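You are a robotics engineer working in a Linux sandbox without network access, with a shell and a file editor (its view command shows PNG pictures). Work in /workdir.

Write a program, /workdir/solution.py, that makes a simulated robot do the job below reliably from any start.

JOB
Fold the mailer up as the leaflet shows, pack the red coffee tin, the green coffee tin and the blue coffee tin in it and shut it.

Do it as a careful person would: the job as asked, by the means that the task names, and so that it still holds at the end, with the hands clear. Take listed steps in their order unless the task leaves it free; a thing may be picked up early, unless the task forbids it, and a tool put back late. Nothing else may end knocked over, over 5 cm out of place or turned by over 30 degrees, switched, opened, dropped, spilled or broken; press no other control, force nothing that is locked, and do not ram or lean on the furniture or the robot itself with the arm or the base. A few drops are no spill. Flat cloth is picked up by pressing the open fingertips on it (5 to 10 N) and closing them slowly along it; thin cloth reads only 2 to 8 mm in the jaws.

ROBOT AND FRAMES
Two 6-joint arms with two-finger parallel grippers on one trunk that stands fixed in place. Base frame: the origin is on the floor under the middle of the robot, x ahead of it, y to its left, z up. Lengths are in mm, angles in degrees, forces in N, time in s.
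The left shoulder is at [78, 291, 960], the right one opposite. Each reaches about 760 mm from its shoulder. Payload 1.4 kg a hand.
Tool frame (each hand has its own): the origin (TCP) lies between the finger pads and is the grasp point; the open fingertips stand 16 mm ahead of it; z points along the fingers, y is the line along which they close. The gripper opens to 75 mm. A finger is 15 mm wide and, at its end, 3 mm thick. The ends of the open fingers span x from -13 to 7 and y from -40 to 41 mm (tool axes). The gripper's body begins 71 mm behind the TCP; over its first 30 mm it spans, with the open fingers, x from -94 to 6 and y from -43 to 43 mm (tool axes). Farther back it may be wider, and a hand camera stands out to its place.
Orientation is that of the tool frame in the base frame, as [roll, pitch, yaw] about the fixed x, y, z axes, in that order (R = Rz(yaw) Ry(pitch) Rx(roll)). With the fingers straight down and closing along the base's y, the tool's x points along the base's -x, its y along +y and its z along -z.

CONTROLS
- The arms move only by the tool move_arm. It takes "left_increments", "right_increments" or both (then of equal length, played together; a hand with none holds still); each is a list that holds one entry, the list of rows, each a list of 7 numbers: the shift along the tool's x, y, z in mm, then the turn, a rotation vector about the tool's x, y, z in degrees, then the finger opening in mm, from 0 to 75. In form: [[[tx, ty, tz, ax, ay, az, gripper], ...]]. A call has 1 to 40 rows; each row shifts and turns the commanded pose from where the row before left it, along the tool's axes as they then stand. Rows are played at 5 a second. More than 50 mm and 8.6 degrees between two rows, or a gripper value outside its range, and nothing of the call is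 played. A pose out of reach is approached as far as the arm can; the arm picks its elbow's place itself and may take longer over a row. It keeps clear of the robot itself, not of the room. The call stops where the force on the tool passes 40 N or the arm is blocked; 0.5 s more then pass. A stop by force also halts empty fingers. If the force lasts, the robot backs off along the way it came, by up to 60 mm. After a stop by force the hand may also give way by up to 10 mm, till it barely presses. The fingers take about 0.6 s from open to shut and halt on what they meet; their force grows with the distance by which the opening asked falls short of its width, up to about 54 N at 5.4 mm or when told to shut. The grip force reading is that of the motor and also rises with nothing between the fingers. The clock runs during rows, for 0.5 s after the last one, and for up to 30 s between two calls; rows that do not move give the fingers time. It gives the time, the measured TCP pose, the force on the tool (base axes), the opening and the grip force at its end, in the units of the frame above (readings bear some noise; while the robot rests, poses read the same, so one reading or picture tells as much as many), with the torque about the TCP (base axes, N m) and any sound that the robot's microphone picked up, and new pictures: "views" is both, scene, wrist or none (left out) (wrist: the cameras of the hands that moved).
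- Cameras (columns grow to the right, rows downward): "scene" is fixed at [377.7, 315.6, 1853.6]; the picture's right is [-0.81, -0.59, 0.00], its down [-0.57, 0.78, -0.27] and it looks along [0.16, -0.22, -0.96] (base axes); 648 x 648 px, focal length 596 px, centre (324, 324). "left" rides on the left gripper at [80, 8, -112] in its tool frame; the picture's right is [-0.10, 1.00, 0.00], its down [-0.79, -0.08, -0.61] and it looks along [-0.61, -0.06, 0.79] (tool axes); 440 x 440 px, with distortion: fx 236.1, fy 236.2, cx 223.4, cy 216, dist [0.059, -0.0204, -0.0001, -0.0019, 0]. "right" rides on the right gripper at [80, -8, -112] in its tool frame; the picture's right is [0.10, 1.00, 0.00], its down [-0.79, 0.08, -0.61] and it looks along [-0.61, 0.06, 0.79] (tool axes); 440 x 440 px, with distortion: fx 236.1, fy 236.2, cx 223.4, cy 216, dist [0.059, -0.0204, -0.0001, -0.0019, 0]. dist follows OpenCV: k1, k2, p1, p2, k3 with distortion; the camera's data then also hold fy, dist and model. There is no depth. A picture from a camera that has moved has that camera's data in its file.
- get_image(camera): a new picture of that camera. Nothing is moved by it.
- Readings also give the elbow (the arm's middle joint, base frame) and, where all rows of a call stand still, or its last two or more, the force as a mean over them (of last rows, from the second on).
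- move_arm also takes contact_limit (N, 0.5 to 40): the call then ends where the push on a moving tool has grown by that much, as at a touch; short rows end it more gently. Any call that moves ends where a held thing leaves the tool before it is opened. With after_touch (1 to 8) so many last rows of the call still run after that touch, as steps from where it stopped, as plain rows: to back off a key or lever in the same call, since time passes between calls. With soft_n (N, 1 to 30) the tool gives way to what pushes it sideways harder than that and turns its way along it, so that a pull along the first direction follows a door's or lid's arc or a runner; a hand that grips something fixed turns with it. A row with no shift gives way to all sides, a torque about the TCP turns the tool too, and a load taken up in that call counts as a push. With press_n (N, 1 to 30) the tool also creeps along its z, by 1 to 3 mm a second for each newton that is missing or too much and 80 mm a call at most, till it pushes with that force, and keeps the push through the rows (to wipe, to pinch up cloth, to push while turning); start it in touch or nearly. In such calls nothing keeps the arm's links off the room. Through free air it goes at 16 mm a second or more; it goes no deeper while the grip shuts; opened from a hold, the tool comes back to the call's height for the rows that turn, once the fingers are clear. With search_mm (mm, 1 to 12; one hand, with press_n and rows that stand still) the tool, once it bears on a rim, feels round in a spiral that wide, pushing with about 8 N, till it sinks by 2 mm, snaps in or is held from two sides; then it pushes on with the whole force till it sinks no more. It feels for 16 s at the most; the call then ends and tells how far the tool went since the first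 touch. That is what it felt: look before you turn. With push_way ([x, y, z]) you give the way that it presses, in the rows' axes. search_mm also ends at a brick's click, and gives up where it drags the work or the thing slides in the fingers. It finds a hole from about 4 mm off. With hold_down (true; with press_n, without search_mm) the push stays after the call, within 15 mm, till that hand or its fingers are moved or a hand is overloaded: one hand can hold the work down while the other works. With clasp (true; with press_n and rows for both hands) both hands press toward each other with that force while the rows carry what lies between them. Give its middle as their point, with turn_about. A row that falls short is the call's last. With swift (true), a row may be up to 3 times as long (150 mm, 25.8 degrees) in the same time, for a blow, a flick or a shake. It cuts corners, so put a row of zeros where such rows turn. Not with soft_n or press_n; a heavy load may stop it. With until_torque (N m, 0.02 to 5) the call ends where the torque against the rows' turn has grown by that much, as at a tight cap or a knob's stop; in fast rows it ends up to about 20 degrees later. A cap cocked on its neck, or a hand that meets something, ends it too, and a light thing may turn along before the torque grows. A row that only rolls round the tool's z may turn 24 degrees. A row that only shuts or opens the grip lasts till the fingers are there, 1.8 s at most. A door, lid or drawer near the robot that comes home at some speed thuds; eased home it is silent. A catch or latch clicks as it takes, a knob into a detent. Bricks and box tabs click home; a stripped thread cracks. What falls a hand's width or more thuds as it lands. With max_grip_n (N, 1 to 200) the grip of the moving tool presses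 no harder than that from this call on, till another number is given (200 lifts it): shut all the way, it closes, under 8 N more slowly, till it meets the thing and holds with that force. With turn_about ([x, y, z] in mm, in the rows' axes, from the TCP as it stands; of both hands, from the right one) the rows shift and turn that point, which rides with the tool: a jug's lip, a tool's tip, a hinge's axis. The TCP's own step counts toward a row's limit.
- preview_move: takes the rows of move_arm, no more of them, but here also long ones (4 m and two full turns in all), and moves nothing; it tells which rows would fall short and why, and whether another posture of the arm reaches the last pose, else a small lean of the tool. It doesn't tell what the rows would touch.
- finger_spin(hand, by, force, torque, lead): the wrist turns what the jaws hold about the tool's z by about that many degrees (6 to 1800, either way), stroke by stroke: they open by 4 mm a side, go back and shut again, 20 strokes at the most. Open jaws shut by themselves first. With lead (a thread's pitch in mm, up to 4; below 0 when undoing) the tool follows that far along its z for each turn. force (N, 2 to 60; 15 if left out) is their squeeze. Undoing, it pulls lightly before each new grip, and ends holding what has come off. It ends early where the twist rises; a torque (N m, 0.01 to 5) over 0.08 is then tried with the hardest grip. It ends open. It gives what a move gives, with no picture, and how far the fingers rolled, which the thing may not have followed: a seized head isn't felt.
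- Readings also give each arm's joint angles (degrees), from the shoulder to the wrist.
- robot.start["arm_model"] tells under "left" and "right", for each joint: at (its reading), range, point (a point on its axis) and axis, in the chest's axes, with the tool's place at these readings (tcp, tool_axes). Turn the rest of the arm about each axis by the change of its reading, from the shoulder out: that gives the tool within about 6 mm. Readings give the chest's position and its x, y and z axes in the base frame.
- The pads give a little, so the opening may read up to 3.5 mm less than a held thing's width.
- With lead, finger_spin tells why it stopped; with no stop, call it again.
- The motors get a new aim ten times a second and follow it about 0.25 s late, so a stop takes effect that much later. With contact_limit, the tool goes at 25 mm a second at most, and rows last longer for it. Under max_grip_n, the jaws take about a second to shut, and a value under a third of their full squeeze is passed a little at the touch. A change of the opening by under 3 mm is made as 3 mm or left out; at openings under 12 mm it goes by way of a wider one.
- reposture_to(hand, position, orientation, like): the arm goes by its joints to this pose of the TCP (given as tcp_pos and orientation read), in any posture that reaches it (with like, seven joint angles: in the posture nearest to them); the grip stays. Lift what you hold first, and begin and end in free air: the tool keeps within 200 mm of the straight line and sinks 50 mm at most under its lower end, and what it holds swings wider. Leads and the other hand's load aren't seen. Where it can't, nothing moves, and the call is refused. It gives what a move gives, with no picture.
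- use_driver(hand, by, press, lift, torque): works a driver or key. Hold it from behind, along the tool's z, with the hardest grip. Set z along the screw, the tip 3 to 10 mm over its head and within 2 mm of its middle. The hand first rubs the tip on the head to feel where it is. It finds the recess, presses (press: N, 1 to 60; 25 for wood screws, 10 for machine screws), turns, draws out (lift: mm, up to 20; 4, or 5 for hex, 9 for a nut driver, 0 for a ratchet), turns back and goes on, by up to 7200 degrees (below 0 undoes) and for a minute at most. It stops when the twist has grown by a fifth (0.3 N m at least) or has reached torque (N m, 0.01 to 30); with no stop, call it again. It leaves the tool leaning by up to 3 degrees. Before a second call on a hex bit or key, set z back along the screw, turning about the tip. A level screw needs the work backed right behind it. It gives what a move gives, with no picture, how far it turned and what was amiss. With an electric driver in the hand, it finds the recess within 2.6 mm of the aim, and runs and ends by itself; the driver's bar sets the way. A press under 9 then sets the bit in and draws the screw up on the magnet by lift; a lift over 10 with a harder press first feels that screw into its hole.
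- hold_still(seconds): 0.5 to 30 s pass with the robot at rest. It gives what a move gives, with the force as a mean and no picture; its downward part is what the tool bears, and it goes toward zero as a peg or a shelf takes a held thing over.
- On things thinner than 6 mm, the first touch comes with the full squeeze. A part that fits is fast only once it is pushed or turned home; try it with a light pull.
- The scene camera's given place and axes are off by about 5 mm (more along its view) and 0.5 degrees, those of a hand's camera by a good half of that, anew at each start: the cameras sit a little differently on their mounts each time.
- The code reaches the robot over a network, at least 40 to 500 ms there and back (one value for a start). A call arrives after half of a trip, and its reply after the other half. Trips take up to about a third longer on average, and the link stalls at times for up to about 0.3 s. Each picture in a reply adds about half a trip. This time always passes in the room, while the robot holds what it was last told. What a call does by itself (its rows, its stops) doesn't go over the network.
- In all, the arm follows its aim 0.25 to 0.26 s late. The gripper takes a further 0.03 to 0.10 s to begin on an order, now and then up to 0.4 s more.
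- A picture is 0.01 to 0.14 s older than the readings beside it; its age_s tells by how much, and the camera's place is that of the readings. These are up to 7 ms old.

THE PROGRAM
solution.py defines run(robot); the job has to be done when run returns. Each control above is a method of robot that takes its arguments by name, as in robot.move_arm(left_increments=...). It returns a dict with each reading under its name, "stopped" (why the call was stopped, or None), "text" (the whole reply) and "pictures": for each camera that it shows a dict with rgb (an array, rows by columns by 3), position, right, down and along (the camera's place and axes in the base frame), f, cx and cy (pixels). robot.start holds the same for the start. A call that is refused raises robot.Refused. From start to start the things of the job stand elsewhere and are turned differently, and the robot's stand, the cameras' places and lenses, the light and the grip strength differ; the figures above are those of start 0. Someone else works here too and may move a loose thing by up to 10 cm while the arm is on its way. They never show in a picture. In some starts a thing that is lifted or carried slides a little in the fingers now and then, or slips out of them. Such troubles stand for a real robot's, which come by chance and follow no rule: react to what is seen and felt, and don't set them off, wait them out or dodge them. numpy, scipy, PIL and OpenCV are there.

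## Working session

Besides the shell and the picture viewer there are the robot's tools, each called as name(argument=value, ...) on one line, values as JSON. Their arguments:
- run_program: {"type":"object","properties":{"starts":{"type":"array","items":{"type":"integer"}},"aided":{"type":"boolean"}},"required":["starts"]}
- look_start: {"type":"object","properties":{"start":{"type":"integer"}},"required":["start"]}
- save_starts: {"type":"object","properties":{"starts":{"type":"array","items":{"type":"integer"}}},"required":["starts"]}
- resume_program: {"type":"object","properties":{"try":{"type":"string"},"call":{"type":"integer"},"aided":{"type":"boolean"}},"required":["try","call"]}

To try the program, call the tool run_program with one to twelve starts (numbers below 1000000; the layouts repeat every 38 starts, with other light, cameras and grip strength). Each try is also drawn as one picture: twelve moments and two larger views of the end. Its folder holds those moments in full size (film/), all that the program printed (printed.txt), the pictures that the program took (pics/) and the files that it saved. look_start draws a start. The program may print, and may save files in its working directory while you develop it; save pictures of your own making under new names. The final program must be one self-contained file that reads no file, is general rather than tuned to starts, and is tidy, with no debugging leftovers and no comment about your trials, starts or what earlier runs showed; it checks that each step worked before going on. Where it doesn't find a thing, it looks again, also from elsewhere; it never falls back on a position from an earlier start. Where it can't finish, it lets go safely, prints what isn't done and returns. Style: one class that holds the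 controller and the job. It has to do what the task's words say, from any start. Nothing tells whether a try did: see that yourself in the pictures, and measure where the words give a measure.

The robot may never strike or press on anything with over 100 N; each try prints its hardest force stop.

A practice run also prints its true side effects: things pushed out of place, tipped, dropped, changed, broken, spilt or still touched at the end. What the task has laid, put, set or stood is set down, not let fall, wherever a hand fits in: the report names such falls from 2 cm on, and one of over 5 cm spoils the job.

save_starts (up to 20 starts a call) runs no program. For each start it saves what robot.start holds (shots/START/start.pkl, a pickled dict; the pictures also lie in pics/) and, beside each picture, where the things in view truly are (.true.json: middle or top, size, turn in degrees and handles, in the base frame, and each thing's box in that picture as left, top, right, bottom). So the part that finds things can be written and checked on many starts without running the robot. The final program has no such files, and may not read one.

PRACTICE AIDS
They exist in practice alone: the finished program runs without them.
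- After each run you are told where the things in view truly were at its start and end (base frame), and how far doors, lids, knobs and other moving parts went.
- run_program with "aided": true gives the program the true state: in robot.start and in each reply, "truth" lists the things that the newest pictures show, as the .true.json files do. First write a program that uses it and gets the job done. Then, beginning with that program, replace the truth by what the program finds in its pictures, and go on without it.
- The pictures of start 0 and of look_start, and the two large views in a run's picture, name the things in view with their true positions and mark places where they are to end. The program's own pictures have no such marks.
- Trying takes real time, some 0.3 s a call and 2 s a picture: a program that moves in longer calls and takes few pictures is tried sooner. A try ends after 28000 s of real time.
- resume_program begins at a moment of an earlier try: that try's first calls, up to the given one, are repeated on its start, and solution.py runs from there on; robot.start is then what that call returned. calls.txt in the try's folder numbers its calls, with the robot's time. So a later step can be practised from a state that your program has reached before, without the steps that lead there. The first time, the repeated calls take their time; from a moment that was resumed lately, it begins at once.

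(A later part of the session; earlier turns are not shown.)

```bash
cd /workdir; ls; ls p w; wc -l p/*.py; cat w/build.py; cat w/devtail.py
```

```text
p
pics
runs
shots
solution.py
start0
w
p:
a_geometry.py
b_vision.py
c_things.py
d_arms.py
e_control.py
f_look.py
g_steps.py

w:
aided
base0.py
base1.py
base2.py
build.py
cal.pkl
calx.pkl
crop.py
dev.py
devtail.py
feas.py
feas2.py
flat.py
geo.py
job.py
job_a.py
kin.py
lay.pkl
lay.py
leaf.pkl
leaf.png
leaf.py
lg.py
lg.sh
m.png
mk.sh
mock.py
mock2.py
model.py
mont.py
ov0.png
ov1.png
ov2.png
ov3.png
ovx.png
r0.png
rect.py
res.py
s0.png
steps1.py
steps2.py
steps3.py
steps4.py
t1.py
t10.py
t2.py
t3.py
t4.py
t5.py
t6.py
t7.py
t8.py
t9.py
v1.py
v2.py
v3.py
  196 p/a_geometry.py
  233 p/b_vision.py
   96 p/c_things.py
  122 p/d_arms.py
  236 p/e_control.py
  280 p/f_look.py
  517 p/g_steps.py
 1680 total
"""build.py [final] [until=..] [watch=a,b] [shots=1] [resume=try@call]"""
import sys,glob,pickle
o=dict(a.split('=') for a in sys.argv[1:] if '=' in a)
src=''.join(open(f).read() for f in sorted(glob.glob('/workdir/p/[a-g]_*.py')))
if 'final' not in sys.argv:
    res=None
    if 'resume' in o:
        t,c=o['resume'].split('@'); res=pickle.load(open(glob.glob(f'/workdir/runs/{t}*/states.pkl')[0],'rb'))[int(c)]
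    src+=f"\nRESUME={res!r}\nUNTIL={o.get('until')!r}\nWATCH={o.get('watch','').split(',')!r}\nSHOTS={int(o.get('shots',1))}\n"+open('/workdir/w/devtail.py').read()
compile(src,'solution.py','exec'); open('/workdir/solution.py','w').write(src)


# ---------------------------------------------------------------- development only
import pickle, sys, time, traceback
np.set_printoptions(formatter={'float':lambda x:f'{x:.0f}' if abs(x)>=10 else f'{x:.1f}'},linewidth=250)
def long_name(n): return n[7:].replace('outer wall','wall').replace('wall top','top').replace('inner wall','inner').replace('front wall','front').replace('back wall','back').replace('tuck flap','tuck').replace('lid wing','wing')
def short(k): return {'front':'FW','back':'BW','lid':'L','tuck':'TF'}.get(k) or k[0].upper()+{'front ear':'FE','back ear':'BE','wall':'OW','top':'WT','inner':'IW','wing':'WG'}[k.split(' ',1)[1]]
class Proxy:
    def __init__(s,r): s.r=r; s.start=r.start; s.Refused=r.Refused; s.n=0; s.last=r.start
    def __getattr__(s,k):
        f=getattr(s.r,k)
        def call(**kw):
            s.last=f(**kw); s.n+=1; return s.last
        return call
class Quit(Exception): pass
class Dev(Packer):
    def __init__(s,robot):
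        super().__init__(Proxy(robot)); s.f=open('log.txt','w'); s.true={}; s.shown={}; s.M=None; s.gauge=np.eye(4); s.states={}; s.name='cal'; s.skip=[]; s.looks=[]; s.depth=0; s.ttins=[]
        if RESUME:
            st=pickle.loads(RESUME); s.robot.n=st.pop('n'); s.__dict__.update(st); s.reply=dict(s.reply); s.resumed=True
    def p(s,*a): print(*a,file=s.f,flush=True)
    def keep(s):
        st={k:v for k,v in s.__dict__.items() if k not in('robot','f','states','picture','stages','looks','reply','depth','resumed')}
        st['reply']={k:v for k,v in s.reply.items() if k not in('pictures','arm_model','truth')}; st['n']=s.robot.n
        s.states[s.robot.n]=pickle.dumps(st); pickle.dump(s.states,open('states.pkl','wb'))
    def truth(s):
        o=[]
        for t in s.robot.last.get('truth') or []:
            if t['name']=='mailer':
                s.M=on_table(*t['centre'][:2],t['yaw']); d=place_of(inv(s.place)@s.gauge@s.M); o.append(f'@{d[0]:.0f},{d[1]:.0f},{d[2]:.0f}'+(f",tilt{t['tilt']}" if t['tilt'] else ''))
            elif 'now' in t and t['name'].startswith('mailer'):
                k=long_name(t['name']); s.true[k]=t['now']
                if abs(t['now']-s.shown.get(k,0))>1.5: o.append(f"{short(k)}={t['now']:.0f}"); s.shown[k]=t['now']
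        if s.robot.last.get('truth'): s.ttins=[t for t in s.robot.last['truth'] if t['name']=='coffee tin']
        return ' '.join(sorted(o))
    def go(s,plan,*a,**kw):
        if s.rehearsal is not None: return super().go(plan,*a,**kw)
        fr=sys._getframe(1); tag=fr.f_code.co_name; quiet=tag in('travel','unpin')
        if tag in WATCH and 'views' not in kw: kw['views']='scene'
        err=None; c=s.clicks; aims={}
        try: super().go(plan,*a,**kw)
        except RuntimeError as e: err=e
        if err or not quiet or s.reply['stopped']:
            for h,ways in plan.items():
                at=ways[-1].at if isinstance(ways[-1],Way) else TIP; T,A=s.now(h),s.aim(h)
                s.p(f' {s.robot.n} {tag}:{fr.f_lineno-fr.f_code.co_firstlineno}',h[0],carry(T,at),'e',carry(T,at)-carry(A,at),'F',s.load(h)[0],f'w{s.width(h):.0f}',s.reply.get('heard') or '','|',s.truth())
        if err: s.p('  !!',[l[:260] for l in s.reply['text'].split('\n') if 'reach' in l or 'stop' in l]); raise err
    def fit_arms(s,shots):
        if SHOTS: pickle.dump(({h:[({k:v for k,v in p.items() if k!='layers'},*r) for p,*r in shots[h]] for h in HANDS},s.place,s.camera,{k:v for k,v in s.picture.items() if k!='layers'}),open('shots.pkl','wb'))
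        t=time.process_time(); before=s.place; n=super().fit_arms(shots)
        s.p('# arms good',n,'L',s.offsets['left'],'R',s.offsets['right'],'mounts',twist(s.mounts['left']),twist(s.mounts['right']),'place',place_of(inv(before)@s.place),f'cpu {time.process_time()-t:.0f}')
        if s.M is not None: s.gauge=s.place@inv(s.M); s.p('# gauge',place_of(inv(s.M)@s.place))
        return n
    def calibrate(s):
        if not getattr(s,'resumed',0): super().calibrate(); s.p('# tins',s.tins,'leaflet',s.leaflet is not None); s.keep()
    def look(s):
        global fit_mailer
        plain=fit_mailer; seen=[]; before=s.place; t=time.process_time()
        def spy(*a):
            r=plain(*a); seen.append(r); s.looks.append((s.robot.n,{k:v for k,v in a[0].items() if k!='layers'},a[1:],s.robot.last.get('truth'),s.gauge)); return r
        fit_mailer=spy
        try: super().look()
        finally:
            fit_mailer=plain; tr=s.truth()
            if SHOTS: pickle.dump(s.looks,open('looks.pkl','wb'))
            errs=seen[-1][2] if seen else {}
            wrong=[f'{short(k)}:{s.fold[k]:.0f}/{s.true[k]:.0f}' for k in s.true if abs(s.fold[k]-s.true[k])>5]
            s.p(f'# {s.robot.n} look t={s.reply["time_s"]:.0f}',place_of(s.place),'moved',place_of(inv(before)@s.place),'agree',[round(float(r[3]),2) for r in seen],*([f'{short(k)}={s.fold[k]:.0f}' for k in errs] if not s.true else []),'|',tr,'WRONG' if wrong else '',*wrong,f'cpu {time.process_time()-t:.0f}')
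        if s.name.startswith('pack'): s.p('#   tins',s.tins,s.packed,[(carry(inv(s.place)@s.gauge,t['centre']),t['tilt']) for t in s.ttins])
        s.keep()
    def confirm(s):
        try: super().confirm()
        finally:
            if s.rehearsal is None:
                tr=s.truth()
                if tr and not tr.startswith(('@0,0','@-0,0','@0,-0','@-0,-0')): s.p('  confirm',tr)
    def tin_offset(s,h,c):
        d=super().tin_offset(h,c); s.truth(); s.p('  tin offset',d,'seen',carry(inv(s.place),s.tins[c])+d,[carry(inv(s.place)@s.gauge,t['centre']) for t in s.ttins]); return d
    def plan_carry(s,c):
        h,take,put=super().plan_carry(c); s.p(f'  plan {h} lean {np.degrees(np.arccos(-take[2,2])):.0f}',take[:3,3],put[:3,3],f'room {s.room(h,take,75,12,but=c):.0f} {s.room(h,put,68,12,but=c):.0f}'); return h,take,put
    def choose_station(s,name):
        st=super().choose_station(name)
        if st is not None: s.p('  station',st)
        return st
    def check(s,fine,trouble):
        if not fine and s.rehearsal is None: s.p('  !! check:',trouble)
        super().check(fine,trouble)
    def see_to(s,name,act,done):
        if name in s.skip: return
        s.name=name; s.p('==',name); super().see_to(name,act,done); s.skip.append(name)
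        if UNTIL and UNTIL in name: raise Quit
def run(robot):
    d=Dev(robot)
    try: d.work()
    except Quit: pass
    except Exception: d.p(traceback.format_exc()); print(traceback.format_exc()[-600:])
    d.p('# end',d.robot.n,d.name)
```

```bash
cd /workdir; cat p/g_steps.py
```

```text
    # ------------------------------------------------------------ holding and pushing the mailer

    def pin(self, hand, approach, R, force):
        """Sets the shut fingers on the last point of the approach and leans on it."""
        spot = tip_at(approach[-1], R)
        self.travel({hand: tip_at(approach[0], R)})
        self.confirm()
        self.go({hand: [tip_at(p, R) for p in approach[1:-1]] + [shift(0, 0, 11) @ spot]})
        self.go({hand: [spot, Way(spot, 0, -force * Z)]}, step=4, rest=1)

    def unpin(self, hand, *shifts):
        T = self.aim(hand)
        self.go({hand: [T, shift(0, 0, 8) @ T]}, step=6)
        self.go({hand: [shift(*s) @ T for s in shifts]})

    def pin_floor(self, hand, out, force):
        x = SIDE[hand] * out
        self.pin(hand, [(x, -40, 130), (x, -5, 70), (x, -5, 3)], along_jaws(hand, 30, 5), force)

    def unpin_floor(self, hand):
        self.unpin(hand, (0, 0, 67), (0, -35, 127), (SIDE[hand] * 100, -50, 150))

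    def pin_tin(self, hand):
        x, y = max((self.packed or SPOTS).values(), key=lambda spot: SIDE[hand] * spot[0])
        self.pin(hand, [(1.5 * x, -55, 130), (x, y - 8, 75), (x, y, 41)], along_jaws(hand, 30, 28), 22)

    def unpin_tin(self, hand):
        self.unpin(hand, (0, -8, 35), (SIDE[hand] * 30, -45, 90), (SIDE[hand] * 150, -50, 110))

    def drag(self, moves):
        """Takes the mailer through these moves with a fingertip on each flat side panel."""
        def hold(hand, spot, turn, lean, spin):
            azimuth = joints(hand, self.place @ moves[len(moves) // 2] @ pose(spot, axes(-Z, X)))[0]
            T = tip_at(spot, leaning(azimuth - place_of(self.place)[2] + turn, lean, spin))
            room = min(self.room(hand, shift(0, 0, z) @ T, 0, 30, self.place @ D)
                       for D in (moves[0], moves[-1]) for z in (0, 90))
            return min(room, 18) - .1 * abs(lean - 10) - .03 * abs(turn) - .01 * abs(spin) - .03 * abs(spot[1]), T

        holds = {hand: max((hold(hand, np.array([SIDE[hand] * 145, y, 3.]), turn, lean, spin)
                            for y in (0, -35) for turn in (0, -35, 35) for lean in (0, 12, 25, 38)
                            for spin in (0, -60, 60)), key=lambda h: h[0])[1] for hand in HANDS}
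        self.travel({hand: shift(0, 0, 90) @ T for hand, T in holds.items()})
        self.confirm()
        self.go({hand: [shift(0, 0, 11) @ T] for hand, T in holds.items()})
        self.go({hand: [T, Way(T, 0, -11 * Z)] for hand, T in holds.items()}, step=4, rest=1)
        push = {hand: 4 * unit(carry(moves[-1] @ T, TIP) - carry(T, TIP)) - 11 * Z for hand, T in holds.items()}
        self.go({hand: [Way(D @ T, 0, push[hand]) for D in moves] for hand, T in holds.items()}, step=10, rest=1)

        def short(hand):
            return (carry(moves[-1] @ holds[hand], TIP) - carry(self.now(hand), TIP)) * [1, 1, 0]

        for _ in range(2):
            if max(norm(short(hand)) for hand in HANDS) > 5:
                self.go({hand: [Way(pose(np.clip(short(hand), -20, 20)) @ self.aim(hand), 0, push[hand])]
                         for hand in HANDS}, step=6, rest=1)
        ends = {hand: pose(-short(hand)) @ moves[-1] @ T for hand, T in holds.items()}
        self.go({hand: [Way(T, 0, -11 * Z), T, shift(0, 0, 12) @ T] for hand, T in ends.items()}, step=6)
        self.go({hand: [shift(0, 0, 90) @ T] for hand, T in ends.items()})

    def slide(self, moves):
        """Takes the mailer through these moves by a side wall that is locked."""
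        def hold(hand, ahead):
            T = tip_at([SIDE[hand] * 105, -25, 45 if self.packed else 32], across_jaws(hand, 0, 0, ahead))
            reach = min(reach_margin(hand, self.place @ D @ shift(0, 0, z) @ T) for D in moves for z in (0, 60))
            return min(reach, 20) - .1 * ahead, hand, T

        _, hand, T = max((hold(h, ahead) for h in self.locked() for ahead in (22, 30, 38)), key=lambda h: h[0])
        above = shift(SIDE[hand] * 20, -45, 100) @ T
        self.travel({hand: above}, 36)
        self.confirm()
        self.go({hand: [shift(0, 0, 50) @ T, T]}, step=20, rest=1)
        self.go({hand: [Way(grip=0)]}, rest=5, max_grip_n=25)
        self.check(5 < self.width(hand) < 16, 'the side wall was missed')
        self.go({hand: [shift(0, 0, 2) @ D @ T for D in moves]}, step=12, rest=2, holding=True)
        self.go({hand: [Way(moves[-1] @ T, 36)] * 3 + [moves[-1] @ shift(0, 0, 50) @ T, moves[-1] @ above]},
                step=20, max_grip_n=200)

    def bring_to_station(self, name):
        """Moves the mailer to where the arms have reach and room for this step."""
        for _ in range(3):
            station = self.choose_station(name)
            if station is None:
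                return
            here = place_of(self.place)
            moves = [inv(self.place) @ on_table(*(here + (station - here) * t)) for t in np.linspace(0, 1, 6)]
            (self.slide if self.locked() else self.drag)(moves)
            self.place = self.place @ moves[-1]
            self.look()

    # ------------------------------------------------------------ folding the tray

    def lift_edge(self, name):
        """Bends a flat panel up a little: one finger pins the card while the other rolls its edge up."""
        edge, out = np.array([*EDGES[name], 0.]), PANELS[name].out
        axis, roll = np.cross(out, Z), 42

        def hold(hand, across, ahead):
            R = rot(axis, -4.3) @ axes(-across * sin(ahead) - Z * cos(ahead), across)
            inner = np.array([np.interp(ahead, [-10, -5, 5, 10], [-1, 2.5, 2.5, 6]), -np.sign(R[:, 1] @ out) * 37.5, 14])
            T = tip_at(edge + 7 * out, R, inner * [1, -1, 1])
            rolled = about(edge - 65 * out, axis, roll + 4) @ T
            room = min(self.room(hand, A, 75, 45) for A in (T, shift(0, 0, 70) @ T, rolled, shift(0, 0, 30) @ rolled))
            return min(room, 12) - .2 * abs(ahead) + .001 * reach_margin(hand, self.place @ T), hand, T, inner

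        _, hand, T, inner = max((hold(h, across, ahead) for h in HANDS for across in (axis, -axis)
                                 for ahead in range(-30, 31, 5)), key=lambda h: h[0])
        outer = inner * [1, -1, 1]
        self.travel({hand: shift(0, 0, 70) @ T}, 75)
        self.confirm()
        self.go({hand: [shift(0, 0, 10) @ T]}, rest=1)
        self.go({hand: [T, Way(T, 75, -10 * Z, outer)]}, step=3, rest=1)
        for _ in range(4):
            T = self.now(hand)
            self.go({hand: [Way(about(carry(T, outer), axis, .6) @ T, 75, -22 * Z, inner)]}, step=5, rest=1)
            force, torque = self.load(hand)
            if 1000 * dot(torque, axis) < -10 * max(force[2], 1):
                break
        self.go({hand: [Way(grip=0)]}, rest=6, max_grip_n=11)
        self.check(self.width(hand) > 55, 'the edge was missed')
        inner = inner * [1, self.width(hand) / 75, 1]
        pivot = np.r_[carry(self.now(hand), inner)[:2], carry(self.aim(hand), inner)[2]]
        T = tip_at(pivot, self.now(hand)[:3, :3], inner)
        self.expect({name: 12}, 4)
        self.go({hand: [Way(about(pivot, axis, a) @ T, 0, -force * Z, inner)
                        for a, force in ((0, 24), (12, 24), (roll, 26))]}, turn=2.5)
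        held, T = self.width(hand) > 50, self.aim(hand)
        self.go({hand: [Way(T, 75), shift(0, 0, 6) @ T]}, step=12, rest=1, max_grip_n=200)
        self.go({hand: [shift(0, 0, 35) @ T, shift(0, 0, 70) @ T]})
        self.check(held, 'the edge slipped from the fingers')
        self.done.add(name)

    def behind_back(self, angle, out, radius=None):
        """The left fingertip behind the back wall, or behind the lid that hangs on it."""
        radius = radius or np.interp(angle, [40, 90, 120, 143], [134, 150, 145, 120])
        R = across_jaws('left', np.interp(angle, [30, 90, 130], [52, 40, 30]),
                        np.interp(angle, [15, 45, 80], [25, 15, 0]), np.interp(angle, [90, 150], [0, 10]))
        return tip_at([-out, 66.5 + radius * cos(angle), 1.5 + radius * sin(angle)], R)

    def raise_back(self):
        """Gets a finger under the lid by its lifted wing and swings the back wall up."""
        low = np.array([2.5, 39, 14])

        def wedge(angle, out):
            R = rot(X, max(angle - 10, 0) / 2) @ across_jaws('left', 66, 22)
            return Way(tip_at([-out, 66.5 + 134 * cos(angle), 1.5 + 134 * sin(angle)], R, low), 75)

        if self.fold['back'] < 18 and 'left wing' not in self.done and self.rehearsal is None:
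            return self.lift_edge('left wing')
        flat = self.fold['back'] < 18
        self.done.discard('left wing')
        self.travel({'left': wedge(15, 180).pose if flat else self.behind_back(15, 180)}, 75 * flat)
        self.pin('right', [(75, -25, 110), (75, -25, 3)], across_jaws('right', 50, 30), 22)
        self.expect({'back': 56}, 30, {'lid': 4, 'left wing': 6})
        if flat:
            self.go({'left': [wedge(4, 170), wedge(.6, 162)]}, step=8, rest=1)
            self.go({'left': [wedge(.6, 140), wedge(1, 115), wedge(5, 105), wedge(8, 95)]}, step=8)
            self.go({'left': [wedge(a, 95) for a in np.linspace(8, 78, 7)[1:]]}, step=12)
            self.go({'left': [wedge(55, 95), wedge(32, 100), wedge(28, 175)]}, step=15)
        self.go({'left': [Way(grip=0), self.behind_back(10, 175), self.behind_back(4, 165)]}, rest=1)
        sweep = [self.behind_back(a, 105 if a < 40 else 88) for a in np.linspace(4, 108, 10)]
        self.go({'left': sweep}, step=13, rest=1)
        self.go({'left': sweep[:2:-1] + [self.behind_back(38, 200)]}, step=20)
        self.unpin('right', (70, 0, 50))

    def crease_back(self):
        """Presses the back wall far over, so that it stays upright when let go."""
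        start = min(self.fold['back'] - 17, 40)
        self.travel({'left': self.behind_back(start, 200)})
        self.pin('right', [(143, -35, 80), (143, -35, 3)], across_jaws('right', 45, 10), 24)
        self.expect({'back': 84}, 20, {'lid': 4})
        self.expect({'left back ear': -31, 'right back ear': -31}, 15)
        self.go({'left': [self.behind_back(a, 88) for a in np.linspace(start, 143, 11)]}, step=14, rest=1)
        self.go({'left': [self.behind_back(a, 88, r) for a, r in ((146, 90), (143, 62), (140, 52))]}, step=12, rest=1)
        for a, force in ((150, 10), (160, 18), (163, 26)):
            push = force * np.array([0, -sin(a), cos(a)])
            self.go({'left': [Way(self.behind_back(a - 5, 88, 52), 0, push)]}, step=6, rest=2)
        self.go({'left': [self.behind_back(a, 88, 52) for a in np.linspace(150, 60, 9)]
                 + [self.behind_back(40, 88, 70), self.behind_back(40, 200, 75)]}, step=15)
        self.unpin('right', (60, 0, 110))

    def raise_front(self):
        """Lifts the front wall by its edge and presses it far over."""
        def arc(angle, radius, wall=0, inward=0, onward=0):
            T = tip_at([75, -66.5 - radius * cos(angle), 1.5 + radius * sin(angle)],
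                       along_jaws('right', 25, np.interp(angle, [60, 120], [22, 10])))
            return Way(T, 0, rot(X, -wall) @ [0, inward, onward])

        self.travel({'right': shift(0, 0, 100) @ arc(2, 75).pose})
        self.pin('left', [(-10, 12, 90), (-10, 12, 3)], along_jaws('left', 40, 10), 22)
        self.expect({'front': 90}, 40)
        self.expect({'left front ear': -38, 'right front ear': -38}, 20)
        self.go({'right': [arc(8, 74), arc(2, 72)]}, step=20, rest=1)
        self.go({'right': [arc(2, 61), arc(2, 60, 13, 5)]}, step=5, rest=1)
        self.go({'right': [arc(12, 59, 22, 5, 3), arc(25, 57, 35, 4, 4.5)]}, step=5, rest=1)
        self.go({'right': [arc(40, 54, 48, 2, 4.5), arc(55, 51, 62, 1, 4.5), arc(70, 50, 75, 0, 4.5),
                           arc(85, 50, 90, 0, 4.5)] + [arc(a, 50, a, 0, 5) for a in (100, 115, 130)]}, step=8, rest=1)
        for a, force in ((145, 10), (155, 18), (163, 25)):
            self.go({'right': [arc(a - 3, 50, a, 0, force)]}, step=6, rest=2)
        self.go({'right': [arc(a, 50) for a in (150, 130, 110, 90, 70, 60)] + [shift(0, -10, 70) @ arc(60, 50).pose]},
                step=15)
        self.unpin('left', (-40, -30, 120))

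    def fold_ear(self, hand, wall):
        """Swings an ear far in, so that it stays square when let go."""
        s, f = SIDE[hand], 1 if wall == 'back' else -1
        hinge, flat, inward = np.array([105 * s, 67.3 * f, 23.5]), s * X, -f * Y

        def arc(a):
            R = (across_jaws(hand, np.interp(a, [40, 160], [58, 50]), np.interp(a, [40, 160], [25, 52]))
                 if wall == 'back' else along_jaws(hand, 40, np.interp(a, [60, 160], [5, -12])))
            return tip_at(hinge + 42 * (flat * cos(a) + inward * sin(a)) + 4 * (flat * sin(a) - inward * cos(a)), R)

        path = ([(215, 0, 90), (205, 105, 45), (185, 120, 24), (140, 120, 24)] if wall == 'back' else
                [(140, -127, 100), (140, -127, 24)])
        path = [tip_at([s * x, y, z], arc(0)[:3, :3]) for x, y, z in path]
        self.travel({hand: path[0]})
        self.pin_floor(OTHER[hand], 40, 18)
        self.expect({f'{hand} {wall} ear': 80}, 40)
        self.go({hand: path[1:]})
        self.go({hand: [arc(a) for a in np.linspace(-32, 160, 12)]}, step=14, rest=1)
        self.go({hand: [arc(a) for a in np.linspace(160, 65, 5)[1:]] + [shift(s * 50, -f * 10, 70) @ arc(65)]}, step=20)
        self.unpin_floor(OTHER[hand])

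    def square_wall(self, wall):
        """Nudges a wall upright again that its ears have pushed outward."""
        f, x = (1, 92) if wall == 'back' else (-1, 50)
        R = across_jaws('right', 58) if wall == 'back' else along_jaws('right', 25, 15)
        path = [tip_at([x, f * (73.5 + 44 * cos(a)), 1.5 + 44 * sin(a)], R) for a in (60, 85, 105)]
        path = ([tip_at([205, 0, 110], R), tip_at([205, 100, 50], R)] if wall == 'back' else
                [shift(0, 0, 60) @ path[0]]) + path
        self.travel({'right': path[0]})
        self.pin_floor('left', 50, 18)
        self.expect({wall: 89}, 8)
        self.go({'right': path[1:] + path[-2::-1]}, step=15)
        self.unpin_floor('left')

    def flatten_wing(self, hand):
        """Pushes a lifted wing back into the plane of the upright lid."""
        def at(x, y):
            return tip_at([SIDE[hand] * x, y, 135], across_jaws(hand, 50, 0, 10))

        self.travel({hand: at(140, 5)})
        self.expect({f'{hand} wing': 0}, 10)
        self.go({hand: [at(140, 35), at(140, 60), at(138, 85)]}, step=12, rest=1)
        self.go({hand: [at(140, 40), at(160, 5)]}, step=20)

    def roll_side(self, hand):
        """Raises a side wall, rolls its inner wall over the ears and presses the tabs home."""
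        s = SIDE[hand]
        upper = np.sign(across_jaws(hand, 50)[2, 1])

        def tool(x, z, lean, pitch, at=TIP):
            return tip_at([s * x, -22, z], across_jaws(hand, lean) @ rot(Y, -pitch), at)

        def rise(a, radius, lean, pitch=0, inward=0, onward=0):
            return Way(tool(108.3 + radius * cos(a), 1.5 + radius * sin(a), lean, pitch), 0,
                       rot(Y, -s * (a + 8)) @ [-s * inward, 0, onward])

        def roll(a):
            """One finger pushes the inner wall round while the other backs the outer wall."""
            x = 108.3 - 6.8 * sin(a / 2) - 42 * sin(a) + 3 * cos(a)
            z = 64.6 + 6.8 * cos(a / 2) + 42 * cos(a) + 3 * sin(a)
            span = np.array([111.5 - x, z - np.interp(a, [90, 120, 150, 180], [42, 38, 28, 22.6])])
            grip, lean = (64 * a / 60, 50) if a < 60 else (norm(span) - 2.8, angle_of(span[1], span[0]))
            return Way(tool(x, z, lean, np.interp(a, [0, 60], [10, 22]), [2.5, upper * (grip / 2 + 1.4), 13]), grip)

        entry = rise(0, 142, 28).pose
        self.travel({hand: shift(0, 0, 70) @ entry})
        self.pin_floor(OTHER[hand], 35 if self.locked() else 50, 18)
        if self.fold[f'{hand} wing'] > 6:
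            self.flatten_wing(hand)
            self.travel({hand: shift(0, 0, 70) @ entry})
        self.expect({f'{hand} wall': 45, f'{hand} top': 40, f'{hand} inner': 30}, 25)
        self.go({hand: [rise(4, 142, 28), rise(1, 140, 28)]}, step=15, rest=1)
        self.go({hand: [rise(1, 130, 28), rise(1, 129, 28, 0, 3)]}, step=5, rest=1)
        self.go({hand: [rise(8, 127, 30, 0, 3, 1), rise(16, 124, 36, 0, 3, 1.5), rise(28, 119, 44, 0, 2, 1.5)]}, step=7)
        self.go({hand: [rise(42, 112, 52), rise(55, 110, 54), rise(70, 110, 53, 5), rise(80, 112, 50, 10), roll(0)]},
                step=14, rest=1)
        self.go({hand: [roll(a) for a in (*range(15, 151, 15), 160)]}, step=6, rest=1)
        T, clicks = shift(0, 0, 8) @ roll(180).pose, self.clicks
        self.go({hand: [Way(T, 0)]}, step=6, rest=5, max_grip_n=28)
        rocked = about(np.array([s * 111, 0, 30]), Y, s * 11) @ T
        for _ in range(4):
            self.go({hand: [rocked, rocked, rocked, T]}, turn=2.5, rest=2, max_grip_n=28)
            if self.width(hand) < 10.5:
                break
        self.go({hand: [T]}, rest=2, max_grip_n=14)
        for force in (20, 26):
            self.go({hand: [Way(T, 0, -force * Z)]}, step=4, rest=3)
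            if self.clicks > clicks:
                break
        T = shift(0, 0, -4) @ T
        self.go({hand: [T]}, step=4)
        if self.clicks > clicks or self.rehearsal is not None:
            self.expect({'front': 90, 'back': 90, **{f'{hand} {k}': a for k, a in LOCKED.items()}}, 0)
        self.go({hand: [Way(T, 34), T, shift(0, 0, 50) @ T, shift(s * 30, -45, 100) @ T]}, step=20, max_grip_n=200)
        self.unpin_floor(OTHER[hand])

    # ------------------------------------------------------------ packing

    def best_grasp(self, hand, middle, lean, turns, grip, colour):
        """The room and the pose of the best grasp of an upright tin, of those with these azimuths."""
        def rated(turn):
            T = pose(middle, leaning(turn, lean))
            room = min(self.room(hand, shift(0, 0, z) @ T, grip, 12, but=colour) for z in (0, 85))
            return min(room, 12) - .02 * abs(turn - np.mean(turns)), T

        return max(map(rated, turns), key=lambda grasp: grasp[0])

    def plan_carry(self, colour):
        """The hand, and the poses at which it takes a tin and sets it down.

        A tin that is too far off to go straight into the mailer is first brought nearer.
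        """
        middle = carry(inv(self.place), self.tins[colour]) - (TIN_HEIGHT / 2 - 7) * Z
        hand = 'right' if middle[0] > -60 else 'left'

        def on_table_at(middle, lean):
            ahead = joints(hand, self.place @ pose(middle, axes(-Z, X)))[0] - place_of(self.place)[2]
            return self.best_grasp(hand, middle, lean, ahead + np.arange(-60, 61, 15), 75, colour)

        def inside(lean):
            return self.best_grasp(hand, [*SPOTS[colour], TIN_HEIGHT / 2 + 9], lean,
                                   90 + 90 * SIDE[hand] + np.arange(-20, 21, 5), 68, colour)

        takes = [(lean, *on_table_at(middle, lean)) for lean in range(0, 51, 5)]
        plans = [(min(room, there) - .05 * lean, take, put)
                 for lean, room, take in takes if room > 0 and lean <= 35 for there, put in [inside(lean)]]
        room, take, put = max(plans, key=lambda plan: plan[0], default=(-1, None, None))
        if room > 1:
            return hand, take, put
        lean, room, take = max(takes, key=lambda t: t[1] - .15 * t[0])
        self.check(room > -3, f'the {colour} tin is out of reach')
        spots = [np.array([x, self.place[1, 3] - SIDE[hand] * y, TABLE]) for y in range(210, 391, 30)
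                 for x in np.arange(self.nearest + 70, 500, 30)]
        grasps = [on_table_at(carry(inv(self.place), p) + (TIN_HEIGHT / 2 + 6) * Z, lean)
                  for p in spots if self.keep_off(p) > TIN_RADIUS + 15]
        self.check(grasps, 'there is no room to set the tin down')
        return hand, take, max(grasps, key=lambda grasp: grasp[0] - .005 * norm(grasp[1][:2, 3]))[1]

    def pack(self, colour):
        """Carries a tin into the mailer, or nearer to it."""
        if colour not in self.tins:
            self.search_tins(colour)
        hand, take, put = self.plan_carry(colour)
        aside = SIDE[hand] * max(240, SIDE[hand] * take[0, 3])
        way = [pose([aside, np.clip(take[1, 3], -25, 150), 115], take[:3, :3]),
               pose([SIDE[hand] * 210, -25, 115], put[:3, :3]), pose([put[0, 3], -25, 115], put[:3, :3])]
        inward = self.in_mailer(put[:3, 3])
        self.travel({hand: shift(0, 0, 40) @ way[0]}, 75)
        self.travel({hand: shift(0, 0, 70) @ take}, 75, rest=1, views='wrist')
        take = pose(self.tin_offset(hand, colour)) @ take
        self.go({hand: [shift(0, 0, 70) @ take, shift(0, 0, 25) @ take, take]}, step=15, rest=2)
        self.go({hand: [Way(grip=0)]}, rest=6, max_grip_n=30)
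        self.check(abs(self.width(hand) - 2 * TIN_RADIUS) < 6, f'the {colour} tin was missed')
        del self.tins[colour]
        self.go({hand: [shift(0, 0, 33) @ take, shift(0, 0, 80) @ take]}, step=15, holding=True)
        self.go({hand: (way if inward else []) + [shift(0, 0, 75) @ put]}, by_joints=True, holding=True)
        self.check(self.width(hand) > 2 * TIN_RADIUS - 8, f'the {colour} tin was lost')
        self.go({hand: [shift(0, 0, 14) @ put, shift(0, 0, 5) @ put]}, step=15, rest=1, holding=True)
        self.go({hand: [put]}, step=3, rest=2, holding=True)
        self.check(self.width(hand) > 2 * TIN_RADIUS - 8, f'the {colour} tin was lost')
        if inward:
            self.packed[colour] = self.now(hand)[:2, 3]
        self.go({hand: [Way(grip=68)]}, rest=3, max_grip_n=200)
        self.go({hand: [shift(0, 0, 65) @ put] + (way[:0:-1] if inward else [])})

    # ------------------------------------------------------------ shutting

    def lid_frame(self, angle=None):
        """What takes a point of the upright lid to its place at this angle, or as the lid stands."""
        return about(np.array([0, 66.5, 64.5]), X, self.fold['lid'] if angle is None else angle)

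    def fold_wing(self, hand):
        """Takes a wing by its faces and turns it in, then pushes it far over."""
        s, lid = SIDE[hand], self.lid_frame()
        hinge, finger = np.array([97.2 * s, 67.5, 132]), np.sign(along_jaws(hand, 0)[1, 1])
        start = np.clip(self.fold[f'{hand} wing'], 0, 70)

        def out(a):
            return np.array([s * cos(a), -sin(a), 0])

        def held(a):
            return lid @ tip_at(hinge + 30 * out(a), along_jaws(hand, 58, 0, a))

        def pushed(a, force=3.5):
            grip = np.interp(a, [75, 100], [10, 30])
            at = np.array([2.5, finger * (grip / 2 + 1.4), 14])
            spot = hinge + np.interp(a, [75, 105], [32, 42]) * out(a) + 3 * out(a - 90) + [0, np.interp(a, [100, 160], [0, 6]), -4]
            return Way(lid @ tip_at(spot, along_jaws(hand, 58, 0, np.interp(a, [75, 130], [70, 80])), at),
                       grip, force * out(a + 90), at)

        self.travel({hand: held(start) @ shift(0, 0, -50)}, 50)
        self.pin_tin(OTHER[hand])
        self.expect({f'{hand} wing': 91}, 35)
        self.go({hand: [held(start)]}, step=20, rest=1)
        self.go({hand: [Way(grip=0)]}, rest=5, max_grip_n=20)
        self.go({hand: [held(a) for a in np.linspace(start, 70, 8)]}, rest=1)
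        self.go({hand: [pushed(a) for a in np.linspace(80, 172, 12)]}, step=10, rest=2, max_grip_n=200)
        last = pushed(100).pose
        self.go({hand: [pushed(a, 0) for a in np.linspace(154, 100, 4)]
                 + [shift(s * 12, -8, 0) @ last, shift(s * 25, -55, 25) @ last]}, step=20)
        self.travel({hand: tip_at([s * 215, -65, 150], along_jaws(hand, 20))})
        self.unpin_tin(OTHER[hand])

    def fold_tuck(self):
        """Takes the tuck flap by its faces and rolls it over."""
        hinge, lid, start = np.array([0, 66.5, 191.5]), self.fold['lid'], np.clip(self.fold['tuck'], 0, 50)
        upright = tip_at(hinge + [62, 0, 30], axes([-cos(35), 0, -sin(35)], -Z))

        def held(tuck, lid):
            return self.lid_frame(lid) @ about(hinge, X, tuck) @ upright

        self.travel({'right': held(start, lid) @ shift(0, 0, -70)}, 50)
        self.pin_tin('left')
        self.expect({'tuck': 50}, 25, {'lid': 8})
        self.go({'right': [held(start, lid)]}, step=20, rest=1)
        self.go({'right': [Way(grip=0)]}, rest=5, max_grip_n=25)
        self.go({'right': [held(start + (70 - start) * t, lid * (1 - t)) for t in np.linspace(.1, 1, 10)]
                 + [held(85, -5), held(95, -12), held(103, -18)]}, rest=1)
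        self.go({'right': [held(90, -10), held(70, 0), held(52, 3)]}, rest=1)
        self.go({'right': [Way(grip=36), Way(grip=36), held(52, 3) @ shift(0, 0, -55)]}, max_grip_n=200)
        self.unpin_tin('left')

    def shut_lid(self):
        """Bends the tuck flap in with one finger, brings the lid down with the other and presses it home."""
        hinge, finger = np.array([35, 66.5, 64.5]), np.sign(along_jaws('right', 0)[1, 1])

        def out(a):
            return np.array([0, -sin(a), cos(a)])

        def wedged(lid, tuck, ahead, gap, force=0, off=3):
            spot = hinge + 127 * out(lid) + 45 * out(lid + tuck) + off * out(lid + tuck - 90)
            grip = (3 + gap - dot(spot - hinge, out(lid - 90))) / cos(lid - ahead) - 2.8
            at = np.array([2.5, -finger * (grip / 2 + 1.4), 14])
            return Way(tip_at(spot, along_jaws('right', 20, ahead), at), grip, -force * out(lid), at)

        def pressed(lid, ahead=5, grip=75, force=0):
            at = np.array([2.5, finger * (grip / 2 + 1.4), 14])
            return Way(tip_at(hinge + 96 * out(lid) + 3 * out(lid - 90), along_jaws('right', 20, ahead), at),
                       grip, force * out(lid + 90), at)

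        first = wedged(1, 50, 14, 14, 0, 22)
        self.travel({'right': shift(70, 0, 10) @ first.pose}, first.grip)
        self.pin_tin('left')
        self.expect({'lid': 90, 'tuck': 90}, 40)
        self.go({'right': [first]})
        self.go({'right': [wedged(1, 50, 12, 14), wedged(4, 56, 11, 12, 3), wedged(8, 72, 9, 10, 5),
                           wedged(12, 92, 7, 7, 5), wedged(15, 106, 5, 3, 5), wedged(17, 119, 3, -1, 5)]}, step=6, rest=1)
        self.unpin_tin('left')
        for angles, force in (((28, 40), 4), ((50, 58), 3), ((63, 68), 2)):
            self.go({'right': [wedged(a, 119, a - 14, -1, force) for a in angles]}, step=5.5, turn=4, rest=1)
        self.go({'right': [pressed(70, 40, 44, 3), pressed(72, 25, 52, 4), pressed(74, force=4)]}, step=5, turn=4, rest=1)
        self.go({'right': [pressed(a, force=5) for a in (78, 84, 88)]}, step=5, rest=1)
        self.go({'right': [pressed(89, force=14)]}, step=5, rest=3)
        self.go({'right': [pressed(89), pressed(80), pressed(50), shift(120, 0, 60) @ pressed(50).pose]}, step=8)

    # ------------------------------------------------------------ the job

    def steps(self):
        """The steps in their order, each with how it is done and how it is seen to be done."""
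        steps = [(f'lift the {name} edge', partial(self.lift_edge, name), lambda name=name: name in self.done)
                 for name in EDGES]

        def add(name, act, crease, least):
            steps.append((name, partial(act), lambda: self.fold[crease] > least))

        add('raise the back wall', self.raise_back, 'back', 42)
        add('crease the back wall', self.crease_back, 'back', 70)
        add('raise the front wall', self.raise_front, 'front', 70)
        for hand in HANDS[::-1]:
            for wall in ('back', 'front'):
                add(f'fold the {hand} {wall} ear', partial(self.fold_ear, hand, wall), f'{hand} {wall} ear', 62)
        for wall in ('back', 'front'):
            add(f'square the {wall} wall', partial(self.square_wall, wall), wall, 84)
        for hand in HANDS[::-1]:
            add(f'lock the {hand} side', partial(self.roll_side, hand), f'{hand} inner', 85)
        steps += [(f'pack the {colour} tin', partial(self.pack, colour), lambda colour=colour: colour in self.packed)
                  for colour in COLOURS]
        for hand in HANDS:
            add(f'fold the {hand} wing', partial(self.fold_wing, hand), f'{hand} wing', 80)
        add('fold the tuck flap', self.fold_tuck, 'tuck', 35)
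        add('shut the lid', self.shut_lid, 'lid', 85)
        return steps

    def see_to(self, name, act, is_done):
        """Does a step, and does it again until a look shows that it has worked."""
        for _ in range(TRIES):
            if is_done():
                return
            try:
                self.bring_to_station(name)
                act()
            except RuntimeError as trouble:
                print(f'{name}: {trouble}')
                self.let_go()
            self.look()
        if not is_done():
            raise LookupError(f'could not {name}')

    def work(self):
        steps = self.steps()
        try:
            self.calibrate()
            self.rehearse()
            while steps:
                self.see_to(*steps[0])
                steps.pop(0)
            print('The mailer is folded, packed and shut.')
        except (LookupError, RuntimeError, self.robot.Refused) as trouble:
            self.let_go()
            print(f'Stopped: {trouble}. Not done: {", ".join(name for name, _, _ in steps)}.')


def run(robot):
    Packer(robot).work()
```

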